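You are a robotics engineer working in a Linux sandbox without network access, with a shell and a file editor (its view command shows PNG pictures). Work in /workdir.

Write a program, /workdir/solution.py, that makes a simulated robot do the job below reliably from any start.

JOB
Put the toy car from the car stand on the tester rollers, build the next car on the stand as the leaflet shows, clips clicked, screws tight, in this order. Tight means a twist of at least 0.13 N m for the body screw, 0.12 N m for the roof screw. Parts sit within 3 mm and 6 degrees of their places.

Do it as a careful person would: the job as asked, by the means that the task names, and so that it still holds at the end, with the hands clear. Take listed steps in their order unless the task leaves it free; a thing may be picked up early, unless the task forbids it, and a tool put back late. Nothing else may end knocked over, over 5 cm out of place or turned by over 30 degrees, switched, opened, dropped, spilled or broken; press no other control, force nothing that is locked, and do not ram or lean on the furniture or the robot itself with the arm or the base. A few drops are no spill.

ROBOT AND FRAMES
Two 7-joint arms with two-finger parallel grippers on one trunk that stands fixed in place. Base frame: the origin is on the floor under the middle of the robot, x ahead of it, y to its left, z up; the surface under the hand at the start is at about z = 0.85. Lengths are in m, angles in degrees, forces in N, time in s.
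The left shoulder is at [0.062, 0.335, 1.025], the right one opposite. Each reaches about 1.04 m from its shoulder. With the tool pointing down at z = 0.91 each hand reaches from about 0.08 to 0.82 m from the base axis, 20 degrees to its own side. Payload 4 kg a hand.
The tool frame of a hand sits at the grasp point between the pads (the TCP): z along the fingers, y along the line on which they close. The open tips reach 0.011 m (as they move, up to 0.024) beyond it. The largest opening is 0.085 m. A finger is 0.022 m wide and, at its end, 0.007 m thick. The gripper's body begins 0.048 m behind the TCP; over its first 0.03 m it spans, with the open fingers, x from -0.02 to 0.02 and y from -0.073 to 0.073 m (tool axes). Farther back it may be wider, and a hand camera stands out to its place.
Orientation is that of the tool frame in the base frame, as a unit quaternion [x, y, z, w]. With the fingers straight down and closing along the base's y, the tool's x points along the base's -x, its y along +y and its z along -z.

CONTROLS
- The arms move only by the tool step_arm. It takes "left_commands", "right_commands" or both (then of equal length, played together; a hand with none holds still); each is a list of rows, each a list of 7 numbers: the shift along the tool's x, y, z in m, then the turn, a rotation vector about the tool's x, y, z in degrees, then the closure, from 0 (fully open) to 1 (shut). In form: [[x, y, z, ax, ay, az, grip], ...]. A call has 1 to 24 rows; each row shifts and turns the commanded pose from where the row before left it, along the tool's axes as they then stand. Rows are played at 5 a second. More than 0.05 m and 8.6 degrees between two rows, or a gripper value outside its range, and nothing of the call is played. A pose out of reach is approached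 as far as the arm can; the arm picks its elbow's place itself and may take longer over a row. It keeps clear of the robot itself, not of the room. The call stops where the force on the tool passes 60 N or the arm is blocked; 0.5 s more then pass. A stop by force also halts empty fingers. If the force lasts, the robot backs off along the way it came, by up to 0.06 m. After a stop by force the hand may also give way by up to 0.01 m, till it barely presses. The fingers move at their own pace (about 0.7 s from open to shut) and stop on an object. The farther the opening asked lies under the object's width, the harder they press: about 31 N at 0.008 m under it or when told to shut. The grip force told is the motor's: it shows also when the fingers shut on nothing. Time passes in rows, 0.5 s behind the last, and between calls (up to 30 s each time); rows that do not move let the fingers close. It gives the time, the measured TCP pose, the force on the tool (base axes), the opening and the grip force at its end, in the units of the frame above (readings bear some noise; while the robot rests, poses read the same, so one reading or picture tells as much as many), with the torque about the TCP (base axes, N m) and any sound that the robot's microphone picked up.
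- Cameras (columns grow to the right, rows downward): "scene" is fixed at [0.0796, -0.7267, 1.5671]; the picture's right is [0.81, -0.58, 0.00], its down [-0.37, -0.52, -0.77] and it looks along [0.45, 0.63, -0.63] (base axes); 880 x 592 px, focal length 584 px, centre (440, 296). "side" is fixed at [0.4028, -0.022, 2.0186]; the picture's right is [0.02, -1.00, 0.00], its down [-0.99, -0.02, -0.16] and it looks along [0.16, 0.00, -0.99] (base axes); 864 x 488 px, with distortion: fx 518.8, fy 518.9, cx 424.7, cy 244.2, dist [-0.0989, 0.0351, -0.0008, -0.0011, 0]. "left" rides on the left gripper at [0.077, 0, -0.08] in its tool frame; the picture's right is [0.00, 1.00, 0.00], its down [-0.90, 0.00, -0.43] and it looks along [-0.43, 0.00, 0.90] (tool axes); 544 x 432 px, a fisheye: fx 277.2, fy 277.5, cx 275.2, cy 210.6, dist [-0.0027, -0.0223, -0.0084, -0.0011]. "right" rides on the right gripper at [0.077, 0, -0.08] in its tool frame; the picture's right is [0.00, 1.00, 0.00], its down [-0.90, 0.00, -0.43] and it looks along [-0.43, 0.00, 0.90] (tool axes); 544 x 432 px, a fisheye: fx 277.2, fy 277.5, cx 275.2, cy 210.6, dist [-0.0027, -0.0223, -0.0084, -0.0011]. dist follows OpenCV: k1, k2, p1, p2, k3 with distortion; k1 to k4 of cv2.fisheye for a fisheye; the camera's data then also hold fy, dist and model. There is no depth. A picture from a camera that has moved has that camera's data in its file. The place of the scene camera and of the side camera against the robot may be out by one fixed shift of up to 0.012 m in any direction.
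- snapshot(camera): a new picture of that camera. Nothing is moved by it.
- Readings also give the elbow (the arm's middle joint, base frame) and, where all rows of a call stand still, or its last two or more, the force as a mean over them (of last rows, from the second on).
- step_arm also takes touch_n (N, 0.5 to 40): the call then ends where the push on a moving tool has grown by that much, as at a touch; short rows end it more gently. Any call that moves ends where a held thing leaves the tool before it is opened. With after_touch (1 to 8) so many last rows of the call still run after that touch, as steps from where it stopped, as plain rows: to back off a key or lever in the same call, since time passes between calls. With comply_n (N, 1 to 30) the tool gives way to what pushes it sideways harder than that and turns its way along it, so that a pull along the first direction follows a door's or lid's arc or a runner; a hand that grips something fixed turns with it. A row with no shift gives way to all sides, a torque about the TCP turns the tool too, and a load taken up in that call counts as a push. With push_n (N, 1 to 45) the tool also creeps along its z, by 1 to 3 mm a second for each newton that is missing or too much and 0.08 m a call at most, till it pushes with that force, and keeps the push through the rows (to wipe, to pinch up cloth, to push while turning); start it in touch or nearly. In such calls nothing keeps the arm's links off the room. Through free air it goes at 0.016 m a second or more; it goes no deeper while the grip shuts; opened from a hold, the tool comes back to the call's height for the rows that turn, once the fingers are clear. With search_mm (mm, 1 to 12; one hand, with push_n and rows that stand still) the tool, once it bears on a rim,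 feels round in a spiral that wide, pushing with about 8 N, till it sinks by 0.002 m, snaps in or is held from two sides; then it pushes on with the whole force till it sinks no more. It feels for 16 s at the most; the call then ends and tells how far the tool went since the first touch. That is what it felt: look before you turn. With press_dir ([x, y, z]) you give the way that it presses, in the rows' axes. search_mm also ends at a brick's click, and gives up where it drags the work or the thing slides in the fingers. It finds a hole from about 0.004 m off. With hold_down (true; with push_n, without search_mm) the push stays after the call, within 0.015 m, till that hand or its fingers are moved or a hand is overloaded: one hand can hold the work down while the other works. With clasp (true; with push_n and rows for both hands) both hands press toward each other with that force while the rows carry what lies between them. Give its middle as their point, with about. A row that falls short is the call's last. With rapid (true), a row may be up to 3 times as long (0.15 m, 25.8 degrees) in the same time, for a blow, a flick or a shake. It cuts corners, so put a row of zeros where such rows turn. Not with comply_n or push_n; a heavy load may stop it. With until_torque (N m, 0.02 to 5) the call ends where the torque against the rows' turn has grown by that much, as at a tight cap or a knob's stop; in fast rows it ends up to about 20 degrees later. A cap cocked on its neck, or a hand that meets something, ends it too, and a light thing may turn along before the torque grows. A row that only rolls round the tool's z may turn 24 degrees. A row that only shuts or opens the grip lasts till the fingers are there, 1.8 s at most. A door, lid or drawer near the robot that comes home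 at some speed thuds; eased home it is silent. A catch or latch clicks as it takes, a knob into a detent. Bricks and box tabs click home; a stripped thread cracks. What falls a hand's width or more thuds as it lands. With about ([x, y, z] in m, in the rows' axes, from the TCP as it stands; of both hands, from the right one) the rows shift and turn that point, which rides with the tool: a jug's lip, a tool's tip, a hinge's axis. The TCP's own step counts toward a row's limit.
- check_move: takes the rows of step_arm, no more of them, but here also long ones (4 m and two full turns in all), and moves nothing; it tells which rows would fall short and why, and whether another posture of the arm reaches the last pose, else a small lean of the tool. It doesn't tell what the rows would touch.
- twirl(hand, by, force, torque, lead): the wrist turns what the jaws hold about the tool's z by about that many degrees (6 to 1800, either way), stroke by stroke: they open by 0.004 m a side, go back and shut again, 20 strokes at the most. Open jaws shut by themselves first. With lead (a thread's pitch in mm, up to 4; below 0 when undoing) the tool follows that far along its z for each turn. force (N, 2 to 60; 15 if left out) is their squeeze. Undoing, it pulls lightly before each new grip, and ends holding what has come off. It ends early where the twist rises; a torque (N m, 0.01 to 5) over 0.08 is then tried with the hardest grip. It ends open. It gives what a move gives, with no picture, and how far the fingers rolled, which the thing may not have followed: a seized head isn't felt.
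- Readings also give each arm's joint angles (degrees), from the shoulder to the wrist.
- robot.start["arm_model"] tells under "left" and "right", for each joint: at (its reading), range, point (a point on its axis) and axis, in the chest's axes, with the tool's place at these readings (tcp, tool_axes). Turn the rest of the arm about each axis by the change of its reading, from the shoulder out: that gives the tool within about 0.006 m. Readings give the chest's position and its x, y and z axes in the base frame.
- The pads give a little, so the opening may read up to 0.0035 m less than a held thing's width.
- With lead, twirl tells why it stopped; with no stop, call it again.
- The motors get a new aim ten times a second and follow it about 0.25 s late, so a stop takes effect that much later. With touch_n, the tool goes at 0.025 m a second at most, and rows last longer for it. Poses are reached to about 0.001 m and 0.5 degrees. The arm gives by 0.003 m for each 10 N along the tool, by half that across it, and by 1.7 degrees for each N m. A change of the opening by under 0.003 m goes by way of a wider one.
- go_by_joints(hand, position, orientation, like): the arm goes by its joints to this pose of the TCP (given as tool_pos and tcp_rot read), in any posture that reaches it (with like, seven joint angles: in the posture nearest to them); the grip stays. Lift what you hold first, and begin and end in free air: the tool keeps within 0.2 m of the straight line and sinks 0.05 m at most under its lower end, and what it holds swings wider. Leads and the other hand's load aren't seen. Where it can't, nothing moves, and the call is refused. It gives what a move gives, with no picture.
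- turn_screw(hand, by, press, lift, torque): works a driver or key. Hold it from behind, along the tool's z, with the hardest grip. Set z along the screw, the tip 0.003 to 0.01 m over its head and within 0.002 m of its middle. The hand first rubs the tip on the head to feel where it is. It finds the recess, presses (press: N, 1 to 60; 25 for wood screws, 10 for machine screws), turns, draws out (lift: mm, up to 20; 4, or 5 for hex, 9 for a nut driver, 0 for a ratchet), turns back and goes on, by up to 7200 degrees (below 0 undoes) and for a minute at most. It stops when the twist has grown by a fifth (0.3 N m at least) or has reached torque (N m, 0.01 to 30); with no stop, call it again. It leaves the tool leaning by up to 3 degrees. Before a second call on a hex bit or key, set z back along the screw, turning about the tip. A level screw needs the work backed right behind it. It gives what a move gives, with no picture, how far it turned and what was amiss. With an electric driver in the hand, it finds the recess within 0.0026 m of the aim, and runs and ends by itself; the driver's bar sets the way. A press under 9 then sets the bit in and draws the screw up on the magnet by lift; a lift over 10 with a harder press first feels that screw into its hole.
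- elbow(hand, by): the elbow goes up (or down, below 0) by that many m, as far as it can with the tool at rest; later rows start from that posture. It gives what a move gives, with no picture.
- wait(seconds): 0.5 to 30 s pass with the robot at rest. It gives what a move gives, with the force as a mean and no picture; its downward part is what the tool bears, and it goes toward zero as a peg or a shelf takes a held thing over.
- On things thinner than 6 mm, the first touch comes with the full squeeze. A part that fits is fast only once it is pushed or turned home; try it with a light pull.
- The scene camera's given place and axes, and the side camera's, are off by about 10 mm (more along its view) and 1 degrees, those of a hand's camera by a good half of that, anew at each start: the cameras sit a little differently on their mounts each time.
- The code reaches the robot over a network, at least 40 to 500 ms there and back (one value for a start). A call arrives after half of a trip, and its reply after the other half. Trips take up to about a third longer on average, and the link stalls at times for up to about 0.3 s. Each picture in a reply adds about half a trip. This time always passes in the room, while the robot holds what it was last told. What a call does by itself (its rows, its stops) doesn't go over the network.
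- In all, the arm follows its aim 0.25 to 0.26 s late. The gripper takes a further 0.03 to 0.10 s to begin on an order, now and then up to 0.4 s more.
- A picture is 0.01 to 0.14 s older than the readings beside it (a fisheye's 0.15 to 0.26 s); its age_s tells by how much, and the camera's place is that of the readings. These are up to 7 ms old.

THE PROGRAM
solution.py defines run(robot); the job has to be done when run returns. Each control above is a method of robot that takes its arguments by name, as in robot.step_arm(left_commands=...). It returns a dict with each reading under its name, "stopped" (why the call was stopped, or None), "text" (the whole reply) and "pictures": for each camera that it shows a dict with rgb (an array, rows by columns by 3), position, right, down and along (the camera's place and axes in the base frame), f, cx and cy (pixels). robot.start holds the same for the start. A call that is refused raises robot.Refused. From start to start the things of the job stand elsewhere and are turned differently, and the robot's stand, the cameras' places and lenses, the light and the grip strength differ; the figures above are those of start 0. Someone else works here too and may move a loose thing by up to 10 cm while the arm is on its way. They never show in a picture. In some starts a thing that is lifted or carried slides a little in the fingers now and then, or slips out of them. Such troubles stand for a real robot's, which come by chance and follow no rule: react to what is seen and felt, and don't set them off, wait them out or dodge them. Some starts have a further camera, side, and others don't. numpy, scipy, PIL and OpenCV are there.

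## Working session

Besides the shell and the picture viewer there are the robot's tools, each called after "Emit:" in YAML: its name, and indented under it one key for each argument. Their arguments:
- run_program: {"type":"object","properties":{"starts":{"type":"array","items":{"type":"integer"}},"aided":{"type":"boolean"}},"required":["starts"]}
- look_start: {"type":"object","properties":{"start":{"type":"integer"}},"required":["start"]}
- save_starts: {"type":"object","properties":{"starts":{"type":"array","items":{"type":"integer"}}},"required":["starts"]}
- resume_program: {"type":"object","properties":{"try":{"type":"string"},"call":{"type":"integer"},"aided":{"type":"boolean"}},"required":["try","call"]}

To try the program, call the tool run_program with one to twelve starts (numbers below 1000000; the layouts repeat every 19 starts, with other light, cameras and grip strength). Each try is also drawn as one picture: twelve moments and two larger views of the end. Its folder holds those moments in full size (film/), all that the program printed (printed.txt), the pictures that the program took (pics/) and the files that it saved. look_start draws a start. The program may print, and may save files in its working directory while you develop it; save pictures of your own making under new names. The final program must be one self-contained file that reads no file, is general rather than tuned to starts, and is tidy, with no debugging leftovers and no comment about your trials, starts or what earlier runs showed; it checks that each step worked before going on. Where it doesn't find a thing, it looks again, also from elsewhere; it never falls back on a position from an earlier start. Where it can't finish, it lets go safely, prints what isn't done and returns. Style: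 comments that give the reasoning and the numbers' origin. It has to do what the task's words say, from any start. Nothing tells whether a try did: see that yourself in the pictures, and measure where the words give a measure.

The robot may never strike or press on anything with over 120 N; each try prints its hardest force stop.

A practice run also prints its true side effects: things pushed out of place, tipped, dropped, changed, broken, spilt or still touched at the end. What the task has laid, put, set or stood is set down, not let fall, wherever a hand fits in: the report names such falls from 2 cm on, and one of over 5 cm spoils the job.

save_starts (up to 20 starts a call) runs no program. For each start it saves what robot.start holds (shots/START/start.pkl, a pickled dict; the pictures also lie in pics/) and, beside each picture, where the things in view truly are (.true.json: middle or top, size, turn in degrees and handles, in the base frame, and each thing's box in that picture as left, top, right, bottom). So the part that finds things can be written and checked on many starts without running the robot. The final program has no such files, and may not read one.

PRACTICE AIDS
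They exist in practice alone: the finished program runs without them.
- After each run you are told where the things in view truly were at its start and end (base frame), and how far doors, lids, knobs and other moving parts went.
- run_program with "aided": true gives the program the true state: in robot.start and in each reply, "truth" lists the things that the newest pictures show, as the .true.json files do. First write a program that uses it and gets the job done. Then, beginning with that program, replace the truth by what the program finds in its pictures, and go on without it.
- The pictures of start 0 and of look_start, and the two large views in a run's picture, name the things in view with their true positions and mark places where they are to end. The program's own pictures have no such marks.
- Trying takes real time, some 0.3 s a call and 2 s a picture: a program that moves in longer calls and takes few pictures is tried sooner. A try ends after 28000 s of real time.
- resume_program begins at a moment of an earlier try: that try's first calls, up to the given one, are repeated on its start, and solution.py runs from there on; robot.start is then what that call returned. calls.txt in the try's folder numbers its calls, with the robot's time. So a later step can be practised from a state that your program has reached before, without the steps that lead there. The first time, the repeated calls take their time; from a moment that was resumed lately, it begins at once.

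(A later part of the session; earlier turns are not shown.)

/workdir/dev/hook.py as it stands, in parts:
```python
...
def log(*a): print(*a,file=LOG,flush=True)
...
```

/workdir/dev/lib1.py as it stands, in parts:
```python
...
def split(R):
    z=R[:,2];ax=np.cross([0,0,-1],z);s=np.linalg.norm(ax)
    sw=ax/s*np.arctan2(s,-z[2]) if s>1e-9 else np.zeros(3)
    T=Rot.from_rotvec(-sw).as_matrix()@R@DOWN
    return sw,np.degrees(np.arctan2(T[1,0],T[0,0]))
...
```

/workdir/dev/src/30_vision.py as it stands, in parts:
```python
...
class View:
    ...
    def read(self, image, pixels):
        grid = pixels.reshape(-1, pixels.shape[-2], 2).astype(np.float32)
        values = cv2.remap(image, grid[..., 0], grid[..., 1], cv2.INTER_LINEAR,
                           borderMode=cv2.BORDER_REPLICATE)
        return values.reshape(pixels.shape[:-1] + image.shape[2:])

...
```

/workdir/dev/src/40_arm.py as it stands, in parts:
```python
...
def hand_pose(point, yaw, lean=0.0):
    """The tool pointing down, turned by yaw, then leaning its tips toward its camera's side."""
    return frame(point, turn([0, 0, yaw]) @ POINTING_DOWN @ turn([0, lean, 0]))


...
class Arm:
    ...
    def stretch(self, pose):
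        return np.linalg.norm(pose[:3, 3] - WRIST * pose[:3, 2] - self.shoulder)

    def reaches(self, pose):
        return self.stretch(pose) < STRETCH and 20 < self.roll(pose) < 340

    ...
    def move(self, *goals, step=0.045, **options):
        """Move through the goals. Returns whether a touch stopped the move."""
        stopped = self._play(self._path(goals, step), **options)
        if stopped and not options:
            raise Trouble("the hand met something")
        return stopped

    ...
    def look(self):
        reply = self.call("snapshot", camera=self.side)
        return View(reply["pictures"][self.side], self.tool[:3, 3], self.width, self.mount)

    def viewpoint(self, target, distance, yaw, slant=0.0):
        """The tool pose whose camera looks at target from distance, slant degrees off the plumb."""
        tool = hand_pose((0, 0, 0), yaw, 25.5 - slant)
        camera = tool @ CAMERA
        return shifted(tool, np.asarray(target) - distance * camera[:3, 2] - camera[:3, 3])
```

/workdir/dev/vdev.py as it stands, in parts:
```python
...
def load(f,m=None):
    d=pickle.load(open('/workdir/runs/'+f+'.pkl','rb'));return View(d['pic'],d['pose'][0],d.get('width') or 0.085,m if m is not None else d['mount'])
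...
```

```bash
cd /workdir/dev; cat hook.py x0.py e1.py mk.sh lg.sh vdev.py sheet.py
```

```text
# ---- dev hooks: logging and picture saving
import pickle, time, re
np.set_printoptions(suppress=True,precision=1,linewidth=170)
LOG=open('log.txt','w');NCALL=[0];TRUTH={};T0=time.time()
def log(*a): print(*a,file=LOG,flush=True)
def pp(T): return f'{T[:3,3]*1000} y{yaw_of(T):.1f} t{tilt_of(T):.1f}'
_call=Arm.call
def _logged(self,control,**k):
    o=_call(self,control,**k);NCALL[0]+=1
    if o.get('truth') and control=='snapshot':
        t=o['truth'];t=t['things'] if isinstance(t,dict) else t;TRUTH.clear()
        for x in t: TRUTH.setdefault(x['name'],[]).append(x)
    if control=='snapshot':
        T=self.tool;pic=dict(o['pictures'][k['camera']])
        pickle.dump(dict(pic=pic,pose=(T[:3,3],T[:3,:3]),width=self.width,mount=self.mount,truth=o.get('truth'),side=self.side),open(f'v{NCALL[0]:04d}.pkl','wb'))
        log(f'#{NCALL[0]} snap');return o
    extra=' '.join(l for l in o['text'].split('\n') if not l.startswith(('left_','right_','chest','clock','left joints','right joints')))
    extra=re.sub(r'stopped in row \d+ \((left|right) hand\): the force on the tool changed by as much as was asked; the commanded pose now lies on the row.s line, as far along as the tool got','TOUCH',extra)
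    lean,yaw=lean_and_yaw(self.tool);s=self.side
    log(f"#{NCALL[0]} {s[0]}",'' if control=='step_arm' else control,{a:b for a,b in k.items() if 'commands' not in a and a!='hand'} or '',self.tool[:3,3]*1000,f'y{yaw:.1f}',lean[:2],'F',o[s+'_force'],'Tz',o[s+'_ft_torque'][2],'w',round(self.width*1000,1),o[s+'_grip_force'],extra)
    return o
Arm.call=_logged
def show(*names):
    for n in names:
        for x in TRUTH.get(n,[]): log('  TRUE',n,x.get('centre'),x.get('yaw'),x.get('tilt'),x.get('foot_top_z'))
def mnt(t,r): return frame(CAMERA[:3,:3].T@np.array(t)/1000,turn(r))
def setup(robot,n):
    NCALL[0]=n
    L,R=Arm(robot,'left'),Arm(robot,'right');L.mount=mnt([4.75,5.5,-1.0],[-.21,-.17,.3])
    return L,R
STAND0=frame([0.6374,0.2917,0.8872],yaw=-35)
def gp(w,tipz,gy,x=0,y=0): return hand_pose([x*MM,y*MM,tipz*MM+finger_reach(w*MM)],gy)
def looks(A,shape,pose,name,yaws=(60,180,290)):
    vs=[];c=apply(pose,shape.middle);hd=np.degrees(np.arctan2(*(c-A.shoulder)[1::-1]))
    for i,(y,s) in enumerate(zip(yaws,(40,5,35))):
        g=A.viewpoint(c,0.16,hd+y,s)
        if A.stretch(g)>STRETCH: g=A.viewpoint(c,0.16,hd+y/6+20,s)
        if A.stretch(g)>STRETCH: continue
        A.travel(g,0.96);A.move(g);vs.append(A.look())
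    T,q=fit(shape,pose,vs,(3,3,2,0.1,0.1,5));log('FIT',name,pp(T),round(q,2),'calls to',NCALL[0]);return T
def pick(A,T,grasp,w,opening,two=None):
    G=T@grasp;A.set_opening(opening*MM)
    A.travel(raised(G,0.03),0.96)
    if two:
        A.settle(raised(G,0.012));A.feel(-UP*(0.012-two[0]*MM),5);A.open_to(two[1]*MM);A.feel(-UP*two[0]*MM,5)
    else:
        A.settle(raised(G,0.016));A.feel(-UP*0.016,5,0.004)
    A.open_to(0);v=A.look();A.rise(0.04)
    return inverse(v.tool)@T
def put(A,shape,hold,place,C,above,placed,force=8,press=15,release=4):
    G=C@place@inverse(hold)
    A.travel(raised(G,(above+12)*MM),0.965,0.035);A.settle(raised(G,(above+3)*MM),tries=1)
    v=A.look()
    C,q=fit(CHASSIS,C,[v],(2,2,0.2,0.05,0.05,1),others=[(shape,v.tool@hold),*[(s,C@p) for s,p in placed]])
    P,q2=fit(shape,v.tool@hold,[v],(1,0.1,0.2,0.1,2,1),axes=v.tool[:3,:3],reaches=(3,2,2))
    log('chassis',pp(C),round(q,2),'inhand shift',(inverse(v.tool)@P)[:3,3]*1000-hold[:3,3]*1000,round(q2,2))
    G=C@place@inverse(hold)
    for k,(dx,dy) in enumerate([(0,0),(0,1),(0,-1),(1,0),(-1,0),(0,2),(0,-2)]):
        A.settle(raised(C@offset(dx,dy)@place@inverse(hold),(above+3)*MM),0.4*MM)
        A.feel(-UP*(above+7)*MM,force,0.0015)
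        e=(inverse(C@place)@A.tool@hold)[:3,3]*1000;log('  ERR',e)
        if e[2]<3: break
        A.rise(0.003)
    if press: A.feel(-UP*0.01,press,0.001);log('  ERR',(inverse(C@place)@A.tool@hold)[:3,3]*1000)
    A.look();A.open_to(A.width+release*MM);A.rise(0.05);A.look()
    return C
def run(robot):
    L,R=setup(robot,107);C=frame([0.6384,0.291,0.8875],yaw=-34.7);placed=[]
    C=looks(L,CHASSIS,C,'chassis')
    for name,shape,T,g,w,op,two,xy,tn in [
        ('motor axle',MOTOR_AXLE,frame([0.489,-0.075,0.869]),gp(36,14.5,90),36,42,None,PEGS['motor axle'],'motor axle'),
        ('front axle',FRONT_AXLE,frame([0.489,-0.01,0.869]),gp(30,8,90),30,38,(7,33),PEGS['front axle'],'front axle'),
        ('horn',HORN,frame([0.394,-0.043,0.854],yaw=-51),gp(30,6.5,90),30,40,None,PEGS['horn'],'horn unit'),
        ('ballast',BALLAST,frame([0.41,-0.119,0.854],yaw=0),gp(19,5,90,0,2),19,30,None,(0,FRONT_POST),'ballast weight'),
        ('seat',SEAT,frame([0.319,-0.087,0.85],yaw=-62),gp(5,22,180,0,7.5),5,16,None,PEGS['left seat'],'bucket seat')]:
        log('==',name)
        T=looks(L,shape,T,name)
        hold=pick(L,T,g,w,op,two)
        pl=offset(*xy,DECK)
        C=put(L,shape,hold,pl,C,23 if name=='ballast' else 9,placed,release=3.2 if 'axle' in name else 5);placed.append((shape,pl));show(tn,'chassis')
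    print(time.time()-T0)
cd /workdir; cat dev/src/[1-4]*.py dev/hook.py dev/x0.py dev/e1.py > solution.py
#!/bin/bash
sed -E 's/stopped in row [0-9]+ \((left|right) hand\): the force on the tool changed by as much as was asked; the commanded pose now lies on the row.s line[^.]*\.?/TOUCH/; s/ T \[[^]]*\]//; s/ step / /' $1/log.txt | cut -c1-${2:-230}
import glob,pickle,sys,os
_src=''.join(open(f).read() for f in sorted(glob.glob('/workdir/dev/src/*.py')))
exec(compile(_src,'src','exec'))
np.set_printoptions(suppress=True,precision=2,linewidth=170)
def mnt(t,r): return frame(CAMERA[:3,:3].T@np.array(t)/1000,turn(r))
M0={'left':mnt([-9.48,.07,4.45],[-.41,-.29,-.66]),'right':mnt([-.45,.67,11.9],[-.33,-.37,.34])}
M10={'left':mnt([4.75,5.5,-1.0],[-.21,-.17,.3])}
M4={'left':mnt([-5.1,.6,12],[-.04,-.68,.2]),'right':mnt([-4.5,-1.95,-1],[.2,.18,-.15])}
def load(f,m=None):
    d=pickle.load(open('/workdir/runs/'+f+'.pkl','rb'));return View(d['pic'],d['pose'][0],d.get('width') or 0.085,m if m is not None else d['mount'])
def draw(v,items,sc=5,pad=15,gam=0.7,size=None,others=()):
    px=np.vstack([v.project(apply(p,s.corners)) for s,p in items])
    lo=np.maximum(px.min(0)-pad,0).astype(int);hi=np.minimum(px.max(0)+pad,v.size).astype(int)
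    if (hi-lo<4).any(): return np.zeros((10,10,3),np.uint8)
    if size: sc=size/max(hi-lo)
    im=(255*(v.rgb[lo[1]:hi[1],lo[0]:hi[0],::-1]/255.)**gam).astype(np.uint8)
    im=cv2.resize(im,None,fx=sc,fy=sc,interpolation=cv2.INTER_CUBIC)
    for s,p in items:
        for q in v.edges(s,p,[*others,*[i for i in items if i[0] is not s]])[1]:
            cv2.circle(im,tuple(np.round(((q-lo+.5)*sc-.5)*8).astype(int)),8,(255,0,255),-1,cv2.LINE_AA,3)
    return im
def sheet(ims,cols,out='/workdir/dev/a.png'):
    H=max(i.shape[0] for i in ims);W=max(i.shape[1] for i in ims)
    ims=[np.pad(i,((0,H-i.shape[0]),(0,W-i.shape[1]),(0,0))) for i in ims]
    while len(ims)%cols: ims.append(np.zeros_like(ims[0]))
    cv2.imwrite(out,np.vstack([np.hstack(ims[i:i+cols]) for i in range(0,len(ims),cols)]))
def pp(T): return f'{T[:3,3]*1000} yaw {yaw_of(T):.2f} tilt {tilt_of(T):.2f}'
import sys,pickle,cv2,numpy as np
# sheet.py out scale cols files...
def load(f):
    if f.endswith('.pkl'): return pickle.load(open(f,'rb'))['pic']['rgb'][:,:,::-1]
    return cv2.imread(f)
out=sys.argv[1]; sc=float(sys.argv[2]); cols=int(sys.argv[3])
ims=[]
for f in sys.argv[4:]:
    crop=None
    if ':' in f: f,crop=f.split(':'); crop=[int(x) for x in crop.split(',')]
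    im=load(f)
    if crop: im=im[crop[1]:crop[3],crop[0]:crop[2]]
    im=cv2.resize(im,None,fx=sc,fy=sc,interpolation=cv2.INTER_CUBIC if sc>=1 else cv2.INTER_AREA)
    cv2.putText(im,f.split('/')[-1][:-4],(4,14),0,0.5,(0,0,255),1)
    ims.append(im)
H=max(i.shape[0] for i in ims);W=max(i.shape[1] for i in ims)
ims=[np.pad(i,((0,H-i.shape[0]),(0,W-i.shape[1]),(0,0))) for i in ims]
while len(ims)%cols: ims.append(np.zeros_like(ims[0]))
cv2.imwrite(out,np.vstack([np.hstack(ims[i:i+cols]) for i in range(0,len(ims),cols)]))
```

View /workdir/start0/pics/000_scene.png

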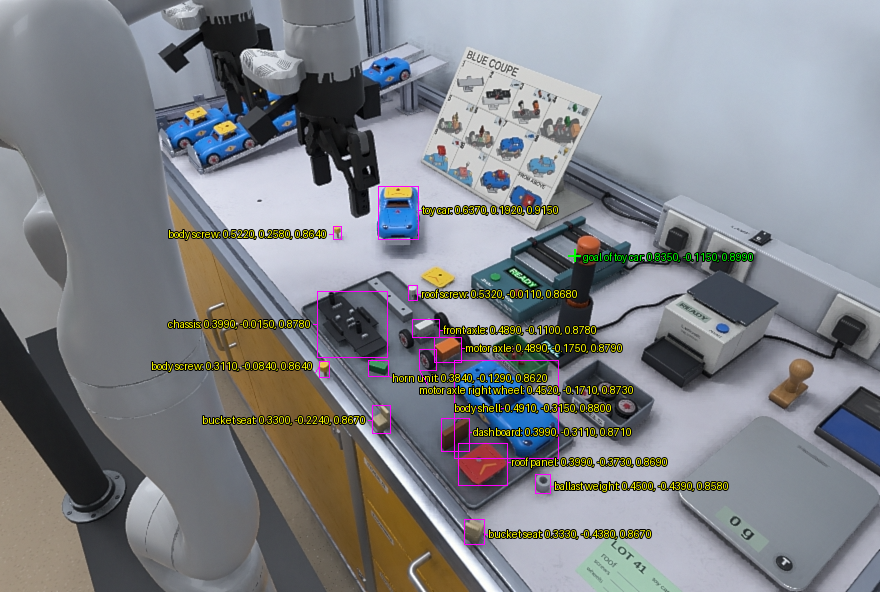

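```bash
cd /workdir; cat dev/ba.py dev/truth.py; python3 dev/truth.py | head -60; ls runs/012_start10 | head -80; tail -30 runs/012_start10/log.txt | cut -c1-220
```

```text
from camlib import *
from scipy.spatial.transform import Rotation as Rot
from scipy.optimize import least_squares
import sys,itertools
np.set_printoptions(suppress=True,precision=2,linewidth=150)
def feats(c):
    g=cv2.cvtColor(c.rgb,cv2.COLOR_RGB2GRAY)
    res=0.0008;o=np.array([0.2,-0.5,0.865]);W,H=900,1200
    u,v=np.meshgrid(np.arange(W),np.arange(H))
    P=o+np.stack([u*res,(H-v)*res,0*u],-1)
    m=c.proj(P).astype(np.float32)
    ok=(np.hypot(m[...,0]-275,m[...,1]-211)<270)&(m[...,1]>5)&(m[...,1]<425)&(m[...,0]>5)&(m[...,0]<539)&~((m[...,1]>235)&(np.abs(m[...,0]-275)>85))&(m[...,1]<370)
    im=cv2.remap(g,m[...,0],m[...,1],cv2.INTER_CUBIC)
    k,d=cv2.SIFT_create(contrastThreshold=0.02,enable_precise_upscale=True).detectAndCompute(im,ok.astype(np.uint8))
    xy=np.array([q.pt for q in k]);P=o+np.stack([xy[:,0]*res,(H-xy[:,1])*res,0*xy[:,0]],-1)
    return P,c.proj(P),d,np.array([q.size for q in k])
RC=Rot.from_euler('xyz',[-25.5,0,90],degrees=True).as_matrix()
def run(D,h):
    ds=[pickle.load(open(f'{D}/{h}{k}.pkl','rb')) for k in range(10)]
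    cs=[Cam(d['pic']) for d in ds];F=[feats(c) for c in cs]
    I=[];J=[];A=[];B=[]
    for i,j in itertools.combinations(range(10),2):
        for m,n in cv2.BFMatcher().knnMatch(F[i][2],F[j][2],k=2):
            if m.distance<0.7*n.distance and np.linalg.norm(F[i][0][m.queryIdx]-F[j][0][m.trainIdx])<0.04 and F[i][3][m.queryIdx]<12:
                I.append(i);J.append(j);A.append(cs[i].ray(F[i][1][m.queryIdx])@cs[i].R);B.append(cs[j].ray(F[j][1][m.trainIdx])@cs[j].R)
    I,J,A,B=map(np.array,(I,J,A,B))
    Rs=np.array([c.R for c in cs]); 
    for mode in ['cam','tool','free']:
        Ps=np.array([c.p for c in cs]) if mode!='tool' else np.array([d['pose'][0]+c.R@RC.T@[0.077,0,-0.08] for d,c in zip(ds,cs)])
        def f(x):
            R=Rs@Rot.from_rotvec(x[3:6]).as_matrix();P=Ps+Rs@x[:3]
            if mode=='free':
                e=x[6:].reshape(10,6);P=P+e[:,:3];R=Rot.from_rotvec(e[:,3:]).as_matrix()@R
            a=np.einsum('nij,nj->ni',R[I],A);b=np.einsum('nij,nj->ni',R[J],B);t=P[J]-P[I];t/=np.linalg.norm(t,axis=1,keepdims=True)
            e=np.einsum('ni,ni->n',np.cross(a,b),t)/np.sqrt((np.cross(t,a)**2).sum(1)+(np.cross(t,b)**2).sum(1))*277
            if mode=='free': e=np.r_[e,(x[6:].reshape(10,6)/[0.002,0.002,0.002,0.005,0.005,0.005]).ravel()*0.3]
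            return e
        x=np.zeros(66 if mode=='free' else 6)
        for s in [3,0.4]: x=least_squares(f,x,loss='cauchy',f_scale=s,x_scale=0.001).x
        print(D[-6:],h,mode,len(I),'med',np.median(abs(f(x))).round(3),'dt(tool axes)',RC@x[:3]*1000,'dr',np.degrees(x[3:6]))
        if mode=='free': e=x[6:].reshape(10,6);print('  std',(e[:,:3]*1000).std(0),np.degrees(e[:,3:]).std(0))
    print('  cam-tool',np.array([1000*(RC@c.R.T@(c.p-d['pose'][0])) for d,c in zip(ds,cs)]).T)
if __name__=='__main__':
  for D in sys.argv[1:]:
    for h in ['left','right']: run(D,h)
import json,glob
def truth(i):
    out={}
    for f in sorted(glob.glob(f'/workdir/shots/{i}/pics/*.true.json')):
        for t in json.load(open(f))['things']:
            c=t.get('centre',t.get('top'))
            out[(t['name'],tuple(c))]=t
    return out
if __name__=='__main__':
    T=[truth(i) for i in range(19)]
    names=sorted({k[0] for t in T for k in t})
    for n in names:
        if 'wheel' in n: continue
        print(n, {tuple(v['size']) for t in T for k,v in t.items() if k[0]==n and 'size' in v})
        print('  '+' | '.join(f"{i}:"+','.join(f"{int(c*1000)}" for c in k[1])+f",{v.get('yaw',0):.0f}"+(f",T{v['tilt']}" if v.get('tilt') else '') for i,t in enumerate(T) for k,v in t.items() if k[0]==n))
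    print(names)
ballast weight {(0.019, 0.019, 0.016)}
  0:450,-439,858,-114 | 1:319,184,858,-151 | 2:455,231,858,146 | 3:326,-255,858,-83 | 4:333,-243,862,-2 | 5:479,2,862,-174 | 6:378,43,858,155 | 7:472,181,858,-53 | 8:542,359,858,-44 | 9:458,200,858,84 | 10:410,-119,862,65 | 11:478,32,862,47 | 12:321,-32,858,32 | 13:437,295,858,51 | 14:392,-139,862,-23 | 15:334,-265,862,-28 | 16:337,-176,862,51 | 17:424,121,862,-111 | 18:284,-143,858,108
body screw {(0.015, 0.015, 0.028)}
  0:522,258,864,-124 | 0:311,-84,864,29 | 1:328,-19,864,15 | 1:466,261,864,-140 | 2:432,-23,868,146 | 2:326,259,864,-10 | 3:355,-122,868,-105 | 3:456,257,864,3 | 4:496,-58,864,170 | 4:450,188,864,-62 | 5:447,182,864,97 | 5:276,-24,864,113 | 6:596,103,864,112 | 6:561,352,864,65 | 7:270,-174,864,-36 | 7:361,-84,868,57 | 8:363,49,864,-106 | 8:540,183,865,110,T105 | 9:359,-224,868,-25 | 9:530,-95,868,162 | 10:493,278,864,-23 | 10:523,54,868,85 | 11:434,21,868,-40 | 11:445,246,864,-146 | 12:499,89,864,127 | 12:463,14,868,-88 | 13:383,-34,868,23 | 13:532,108,868,-113 | 14:342,7,864,145 | 14:330,-134,864,168 | 15:500,46,864,36 | 15:374,-169,868,59 | 16:496,-88,864,-107 | 16:266,50,864,-164 | 17:437,219,864,-136 | 17:269,-33,864,176 | 18:483,-9,868,-170 | 18:293,-4,864,160
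body shell {(0.082, 0.164, 0.051)}
  0:491,-315,880,0 | 1:491,-215,880,0 | 2:441,-265,880,0 | 3:491,-215,880,0 | 4:441,-265,880,0 | 5:441,-265,880,0 | 6:541,-215,880,0 | 7:441,-365,880,0 | 8:541,-215,880,0 | 9:491,-365,880,0 | 10:491,-215,880,0 | 11:441,-215,880,0 | 12:491,-365,880,0 | 13:491,-215,880,0 | 14:491,-215,880,0 | 15:441,-315,880,0 | 16:441,-315,880,0 | 17:441,-265,880,0 | 18:441,-315,880,0
bonnet screw {(0.009, 0.009, 0.01)}
  7:568,115,923,-35
bucket seat {(0.019, 0.02, 0.035)}
  0:333,-438,867,118 | 0:330,-224,867,-88 | 1:321,-124,867,-172 | 1:322,-267,867,-118 | 2:375,-91,871,19 | 2:268,-102,867,40 | 3:332,148,867,151 | 3:415,-1,871,134 | 4:347,-390,867,-67 | 4:266,-280,867,-87 | 5:328,-76,871,88 | 5:263,-285,867,154 | 6:420,-168,871,-66 | 6:382,-85,867,-134 | 7:402,-91,871,122 | 7:262,-133,867,1 | 8:474,-37,871,1 | 8:379,-259,867,173 | 9:330,-452,867,-16 | 9:319,-108,867,-41 | 10:319,-87,867,-62 | 10:324,-180,867,-28 | 11:282,-218,867,76 | 11:356,-335,867,15 | 12:514,-13,871,92 | 12:331,-203,867,34 | 13:379,-195,871,-22 | 13:313,-194,867,-21 | 14:376,-97,871,-46 | 14:333,42,867,-17 | 15:326,-127,871,159 | 15:270,-433,867,160 | 16:463,-19,871,-102 | 16:263,-410,867,-108 | 17:264,-114,867,96 | 17:284,-201,867,-23 | 18:332,-44,871,-114 | 18:338,-439,867,-91
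chassis {(0.081, 0.165, 0.028)}
  0:399,-15,878,0 | 1:399,85,878,0 | 2:349,35,878,0 | 3:420,136,878,-167,T1 | 4:349,35,878,0 | 5:349,35,878,0 | 6:449,85,878,0 | 7:319,48,875,145,T8 | 8:449,85,878,0 | 9:399,-65,878,0 | 10:399,85,878,0 | 11:299,78,876,-12,T4 | 12:399,-65,878,0 | 13:399,85,878,0 | 14:402,210,873,3,T6 | 15:357,53,878,-25,T2 | 16:349,-15,878,0 | 17:349,35,878,0 | 18:430,181,864,147
dashboard {(0.044, 0.013, 0.035)}
  0:399,-311,871,0 | 1:380,-107,871,-151 | 2:275,-335,867,10 | 3:423,-85,871,-47 | 4:268,-214,867,122 | 5:353,-241,871,109 | 6:435,-74,871,-97 | 7:273,-311,867,129 | 8:372,-155,867,47 | 9:451,-487,867,-63 | 10:332,-286,867,73 | 11:275,-151,867,-179 | 12:318,-406,867,-64 | 13:315,-279,867,-92 | 14:404,-347,867,-137 | 15:336,-211,871,77 | 16:365,-253,871,-26 | 17:347,-197,871,77 | 18:282,-324,867,65
direction switch set()
  2:615,-215,1039,0 | 3:665,-165,1039,0 | 5:615,-215,1039,0 | 10:665,-165,1039,0 | 11:615,-165,1039,0 | 15:615,-265,1039,0 | 17:615,-215,1039,0
front axle {(0.061, 0.014, 0.018)}
  0:489,-110,878,0 | 1:489,-10,878,0 | 2:439,-60,878,0 | 3:489,-10,878,0 | 4:439,-60,878,0 | 5:439,-60,878,0 | 6:539,-10,878,0 | 7:439,-160,878,0 | 8:539,-10,878,0 | 9:489,-160,878,0 | 10:489,-10,878,0 | 11:439,-10,878,0 | 12:489,-160,878,0 | 13:489,-10,878,0 | 14:489,-10,878,0 | 15:439,-110,878,0 | 16:439,-110,878,0 | 17:439,-60,878,0 | 18:439,-110,878,0
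horn unit {(0.03, 0.012, 0.016)}
  0:384,-129,862,122 | 1:463,208,858,4 | 2:272,56,858,-7 | 3:398,-133,862,-157 | 4:473,-12,862,172 | 5:426,276,858,-125 | 6:367,141,858,-56 | 7:270,-250,858,178 | 8:476,-99,862,77 | 9:419,-193,862,-86 | 10:394,-43,862,-51 | 11:350,-215,862,-49 | 12:329,-255,858,75 | 13:337,-70,858,85 | 14:472,204,858,-143 | 15:260,-114,858,-74 | 16:284,-245,858,-124 | 17:279,-316,858,17 | 18:392,48,862,-60
motor axle {(0.061, 0.022, 0.02)}
  0:489,-175,879,0 | 1:489,-75,879,0 | 2:439,-125,879,0 | 3:489,-75,879,0 | 4:439,-125,879,0 | 5:439,-125,879,0 | 6:539,-75,879,0 | 7:439,-225,879,0 | 8:539,-75,879,0 | 9:489,-225,879,0 | 10:489,-75,879,0 | 11:439,-75,879,0 | 12:489,-225,879,0 | 13:489,-75,879,0 | 14:489,-75,879,0 | 15:439,-175,879,0 | 16:439,-175,879,0 | 17:439,-125,879,0 | 18:439,-175,879,0
roof panel {(0.057, 0.045, 0.007)}
  0:399,-373,869,0 | 1:399,-273,869,0 | 2:349,-323,869,0 | 3:399,-273,869,0 | 4:349,-323,869,0 | 5:349,-323,869,0 | 6:449,-273,869,0 | 7:349,-423,869,0 | 8:449,-273,869,0 | 9:399,-422,869,0 | 10:399,-273,869,0 | 11:349,-273,869,0 | 12:399,-423,869,0 | 13:399,-272,869,0 | 14:399,-273,869,0 | 15:349,-373,869,0 | 16:349,-373,869,0 | 17:349,-323,869,0 | 18:349,-373,869,0
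roof screw {(0.015, 0.015, 0.028)}
  0:532,-11,868,21 | 1:527,99,868,-51 | 2:267,-166,864,-69 | 3:406,-40,868,-87 | 4:435,-91,868,8 | 5:263,-97,864,-106 | 6:370,82,864,18 | 7:348,-147,868,12 | 8:598,-38,864,62 | 9:533,10,868,-133 | 10:328,119,864,10 | 11:346,228,864,-37 | 12:520,171,864,69 | 13:315,-17,864,-35 | 14:548,10,864,-172 | 15:479,-42,868,-114 | 16:464,179,864,38 | 17:363,-115,868,-83 | 18:286,-245,864,86
tester rollers {(0.1, 0.184)}
  0:835,-115,899,-90 | 1:835,-15,899,-90 | 2:785,-65,899,-90 | 3:835,-15,899,-90 | 4:785,-65,899,-90 | 5:785,-65,899,-90 | 6:885,-15,899,-90 | 7:785,-165,899,-90 | 8:885,-15,899,-90 | 9:835,-165,899,-90 | 10:835,-15,899,-90 | 11:785,-15,899,-90 | 12:835,-165,899,-90 | 13:835,-15,899,-90 | 14:835,-15,899,-90 | 15:785,-115,899,-90 | 16:785,-115,899,-90 | 17:785,-65,899,-90 | 18:785,-115,899,-90
toy car {(0.084, 0.164, 0.054)}
  0:637,192,915,-35 | 1:637,292,915,-35 | 2:587,242,915,-35 | 3:637,292,915,-35 | 4:587,242,915,-35 | 5:587,242,915,-35 | 6:687,292,915,-35 | 7:587,142,915,-35 | 8:687,292,915,-35 | 9:637,142,915,-35 | 10:637,292,915,-35 | 11:587,292,915,-35 | 12:637,142,915,-35 | 13:637,292,915,-35 | 14:637,292,915,-35 | 15:587,192,915,-35 | 16:587,192,915,-35 | 17:587,242,915,-35 | 18:587,192,915,-35
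['ballast weight', 'body screw', 'body shell', 'bonnet screw', 'bucket seat', 'chassis', 'dashboard', 'direction switch', 'front axle', 'front right wheel', 'horn unit', 'motor axle', 'motor axle right wheel', 'roof panel', 'roof screw', 'tester rollers', 'toy car']
calls.txt
film
film.png
log.txt
pics
printed.txt
solution.py
v0110.pkl
v0113.pkl
v0116.pkl
v0120.pkl
v0123.pkl
v0126.pkl
v0132.pkl
v0136.pkl
v0141.pkl
v0144.pkl
v0147.pkl
v0150.pkl
v0153.pkl
v0161.pkl
v0165.pkl
v0169.pkl
v0172.pkl
v0175.pkl
v0178.pkl
v0181.pkl
v0189.pkl
v0193.pkl
v0199.pkl
v0202.pkl
v0205.pkl
v0208.pkl
v0211.pkl
v0218.pkl
v0222.pkl
v0228.pkl
v0231.pkl
v0234.pkl
v0237.pkl
v0240.pkl
v0246.pkl
v0250.pkl
v0256.pkl
v0259.pkl
#237 snap
#238 l   [319.  -84.6 934.2] y-128.7 [-7.2  6.5] F [-0.5, 0.7, -0.5] Tz 0.0 w 22.5 0.0 
#239 l   [319.2 -84.3 934.5] y-128.7 [-7.3  6.4] F [0.4, -0.1, 0.6] Tz -0.01 w 22.5 0.2 
#240 snap
FIT seat [318.8 -87.  849.4] y-61.3 t0.0 0.51 calls to 240
#241 l   [324.3 -83.7 927. ] y118.4 [0.2 0.4] F [-0.6, -0.1, 0.1] Tz -0.03 w 15.3 0.1 
#242 l   [324.  -83.2 913.4] y118.4 [0.2 0.4] F [0.1, 0.5, 0.6] Tz -0.01 w 15.3 0.1 
#243 l   [325.6 -83.1 911.5] y118.5 [-0.2 -0.1] F [0.4, 0.1, 0.5] Tz -0.01 w 15.3 0.1 
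#244 l  {'touch_n': 5} [324.3 -82.6 895.8] y118.5 [-0.2 -0.1] F [0.5, 0.4, -0.5] Tz 0.01 w 15.3 0.0 
#245 l   [324.2 -82.5 896. ] y118.5 [-0.2 -0.1] F [0.4, -0.7, -0.8] Tz 0.03 w 5.1 35.0 
#246 snap
#247 l   [325.4 -81.9 937.2] y118.5 [-0.2 -0.1] F [-0.2, -0.5, 0.0] Tz -0.01 w 5.1 35.1 
#248 l   [659.3 305.6 959.9] y145.8 [-0.1 -0.1] F [0.2, -0.2, 0.5] Tz 0.01 w 5.1 34.6 
#249 l   [660.  306.8 951.8] y145.7 [-0.1 -0.1] F [0.1, 0.6, 0.1] Tz -0.02 w 5.1 35.1 
#250 snap
chassis [635.5 291.9 888.2] y-34.5 t0.0 0.53 inhand shift [-2.  0. -0.] 0.45
#251 l   [660.2 306.4 951.8] y145.2 [-0.2 -0.2] F [0.7, 0.6, -0.5] Tz 0.02 w 5.1 35.4 
#252 l   [659.8 306.2 952.6] y145.6 [-0.1 -0.1] F [-0.1, 0.3, -0.8] Tz -0.01 w 5.1 35.1 
#253 l   [660.3 308.  952.6] y145.1 [-0.1 -0.1] F [-0.2, 0.0, -1.0] Tz -0.03 w 5.1 34.9 
#254 l  {'touch_n': 8} [661.3 307.8 938.4] y145.1 [-0.3 -0.1] F [-0.2, -0.3, 3.5] Tz 0.02 w 5.1 35.3 heard: snap
  ERR [ 0.5  1.2 -1.7]
#255 l  {'touch_n': 15} [661.4 307.8 938.3] y145.1 [-0.1 -0.4] F [-2.2, 0.6, 16.3] Tz -0.03 w 5.1 35.0 
  ERR [ 0.7  1.5 -1.8]
#256 snap
#257 l   [661.3 307.8 938.2] y145.1 [-0.1 -0.4] F [-0.1, 0.6, 0.1] Tz -0.03 w 9.8 0.0 
#258 l   [659.9 308.9 976. ] y145.2 [-0.3 -0.2] F [0.4, -0.2, -0.1] Tz 0.01 w 9.8 0.0 
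#259 snap
  TRUE bucket seat [0.658, 0.301, 0.91] -35.0 0 [0.893, 0.928]
  TRUE bucket seat [0.324, -0.18, 0.867] -28.0 0 [0.85, 0.885]
  TRUE chassis [0.636, 0.293, 0.902] -34.0 0 [0.887, 0.916]
```

```bash
cd /workdir; sed -n '/^def run/,$p' runs/005_start4/solution.py | head -40; python3 dev/sheet.py dev/a.png 0.8 4 runs/005_start4/left{0,1,2,3,4,5}.pkl runs/005_start4/right{0,1,2,3,4,5}.pkl; cat runs/005_start4/printed.txt | head -20
```

```text
def run(robot):
    r=R(robot)
    np.set_printoptions(suppress=True,precision=2)
    r.go('right',[0.35,-0.5,1.2],down(-30))
    for h,sg,T in [('left',1,[0.5,0.0,0.86]),('right',-1,[0.5,-0.15,0.86])]:
        k=0
        for yaw,tilt,d,off in [(10,0,0.3,(0,0)),(10,35,0.25,(0.05,0)),(60,20,0.2,(0,0.08)),(100,0,0.22,(0,0)),(100,40,0.3,(0,0)),(150,25,0.25,(-0.05,0.05)),(190,0,0.32,(0,0)),(190,25,0.2,(0,0)),(240,20,0.25,(0,0)),(280,10,0.2,(0,0.05))]:
            r.look(h,np.array(T)+[off[0],sg*off[1],0],d,sg*yaw,tilt,f'{h}{k}');k+=1
            if 'reach' in r.last['text']: print(h,k,'reach')
        r.go(h,[0.5,sg*0.2,1.1],down(sg*180))
        r.go(h,[0.5,sg*0.2,1.1],down(sg*90))
        if h=='left':
            for i in range(3):
                r.go(h,[0.5,sg*0.2,1.1],down(sg*90)); print('again',1000*r.pose(h)[0],r.last[h+'_tcp_rot'])
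            for i in range(3):
                r.step(h,[[0,0,0,0,0,0,0]]); print('zero',1000*r.pose(h)[0])
            for i in range(5):
                r.step(h,[[0.0003,0,0,0,0,0,0]]); print('x',1000*r.pose(h)[0])
            for i in range(5):
                r.step(h,[[-0.0003,0,0,0,0,0,0]]); print('-x',1000*r.pose(h)[0])
        for g in [0.3,0.6,0.8,1,0]:
            r.step(h,[[0,0,0,0,0,0,g]]); print(g,r.last[h+'_gripper_width'],r.last[h+'_grip_force']); r.snap(h,f'g{h}{int(g*10)}')
        r.go(h,[0.35,sg*0.5,1.2],down(sg*30))
again [ 499.8  200.  1100. ] [0.707, -0.707, -0.002, -0.002]
again [ 499.9  200.1 1100.1] [0.707, -0.707, 0.002, 0.003]
again [ 499.8  200.  1100.3] [-0.707, 0.707, 0.002, 0.002]
zero [ 499.9  200.  1100.1]
zero [ 499.9  200.1 1100.2]
zero [ 499.9  200.  1100.2]
x [ 499.9  200.  1100.2]
x [ 500.4  198.9 1100. ]
x [ 500.4  199.  1100. ]
x [ 500.4  199.  1100.1]
x [ 500.4  199.  1100.1]
-x [ 500.4  199.  1100.1]
-x [ 499.7  198.3 1100. ]
-x [ 499.8  198.5 1100.1]
-x [ 499.2  199.3 1100.1]
-x [ 499.9  200.  1100.2]
0.3 0.059 0.0
0.6 0.0343 0.0
0.8 0.0173 0.0
1 0.0001 26.6
```

View /workdir/dev/a.png

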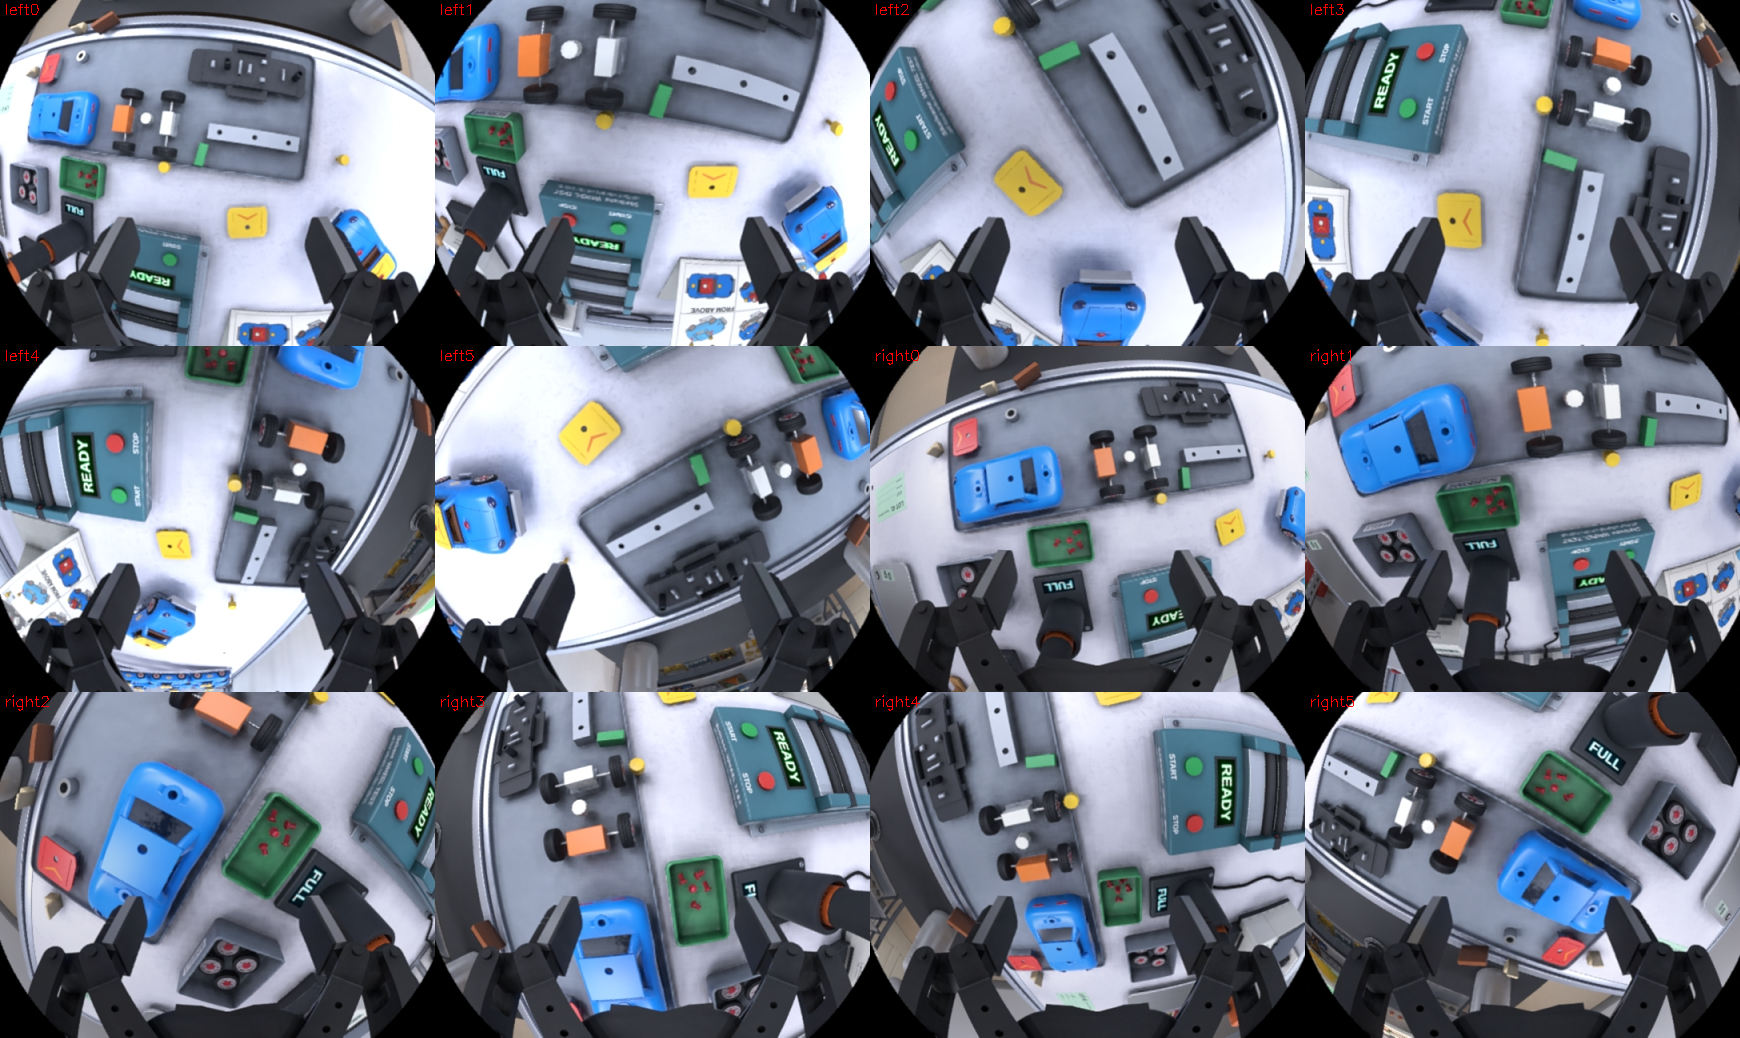

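```bash
cd /workdir; cp dev/e1.py dev/e1_old012.py; cat > dev/e1.py <<'EOF'
SURVEY={'left':[(0.40,0.26,0.28,45,0),(0.50,0.20,0.26,95,30),(0.60,0.22,0.27,150,25),(0.42,0.17,0.23,200,30),(0.33,0.10,0.26,255,15),(0.45,0.02,0.22,305,0),(0.42,-0.08,0.28,230,35),(0.47,0.07,0.2,150,5),(0.34,-0.03,0.25,70,35)],
 'right':[(0.38,-0.40,0.26,45,0),(0.46,-0.36,0.27,95,30),(0.36,-0.30,0.22,150,10),(0.36,-0.24,0.27,200,30),(0.32,-0.16,0.25,255,15),(0.44,-0.16,0.22,305,5),(0.46,-0.02,0.28,230,35),(0.42,-0.2,0.2,150,5),(0.38,-0.12,0.25,70,35)]}
def run(robot):
    t0=time.time()
    L,R=Arm(robot,'left'),Arm(robot,'right')
    R.move(hand_pose((0.3,-0.55,1.15),-120))
    for A in (L,R):
        for x,y,d,roll,sl in SURVEY[A.side]:
            hd=np.degrees(np.arctan2(y-A.shoulder[1],x-A.shoulder[0]))
            g=A.viewpoint((x,y,0.86),d,hd+A.sign*roll,sl)
            if not A.reaches(g): log('noreach',A.side,x,y,A.stretch(g),A.roll(g));continue
            try:
                A.move(g,g);A.move(g);A.look()
            except Trouble as e: log('trouble',e)
        if A is L: L.move(hand_pose((0.3,0.55,1.15),120))
    print(round(t0%10000),round(time.time()%10000),R.reply['clock'])
EOF
sh dev/mk.sh; python3 - <<'EOF'
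import sys
sys.argv=['x']
exec(open('/workdir/dev/vdev.py').read())
exec(open('/workdir/dev/e1.py').read().split('def run')[0])
import pickle
st=pickle.load(open('/workdir/shots/0/start.pkl','rb'))
class Rb: start=st
for s in SURVEY:
    A=Arm(Rb,s)
    for x,y,d,roll,sl in SURVEY[s]:
        hd=np.degrees(np.arctan2(y-A.shoulder[1],x-A.shoulder[0]))
        g=A.viewpoint((x,y,0.86),d,hd+A.sign*roll,sl)
        print(s,g[:3,3],round(A.stretch(g),3),round(A.roll(g)),A.reaches(g))
EOF
```

```text
left [0.43 0.28 1.03] 0.561 31 True
left [0.49 0.15 1.01] 0.555 104 True
left [0.63 0.19 1.02] 0.658 152 True
left [0.45 0.17 0.99] 0.522 198 True
left [0.34 0.1  1.02] 0.457 263 True
left [ 0.45 -0.01  0.97] 0.654 318 True
left [ 0.49 -0.08  1.02] 0.703 221 True
left [0.46 0.09 0.96] 0.437 140 True
left [ 0.29 -0.05  1.  ] 0.516 83 True
right [ 0.4  -0.43  1.01] 0.533 330 True
right [ 0.47 -0.31  1.02] 0.513 254 True
right [ 0.35 -0.31  0.98] 0.336 223 True
right [ 0.41 -0.24  1.02] 0.491 164 True
right [ 0.32 -0.16  1.01] 0.418 95 True
right [ 0.44 -0.14  0.98] 0.56 42 True
right [ 0.53 -0.03  1.02] 0.667 139 True
right [ 0.4  -0.22  0.96] 0.353 224 True
right [ 0.34 -0.09  1.  ] 0.457 274 True
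```

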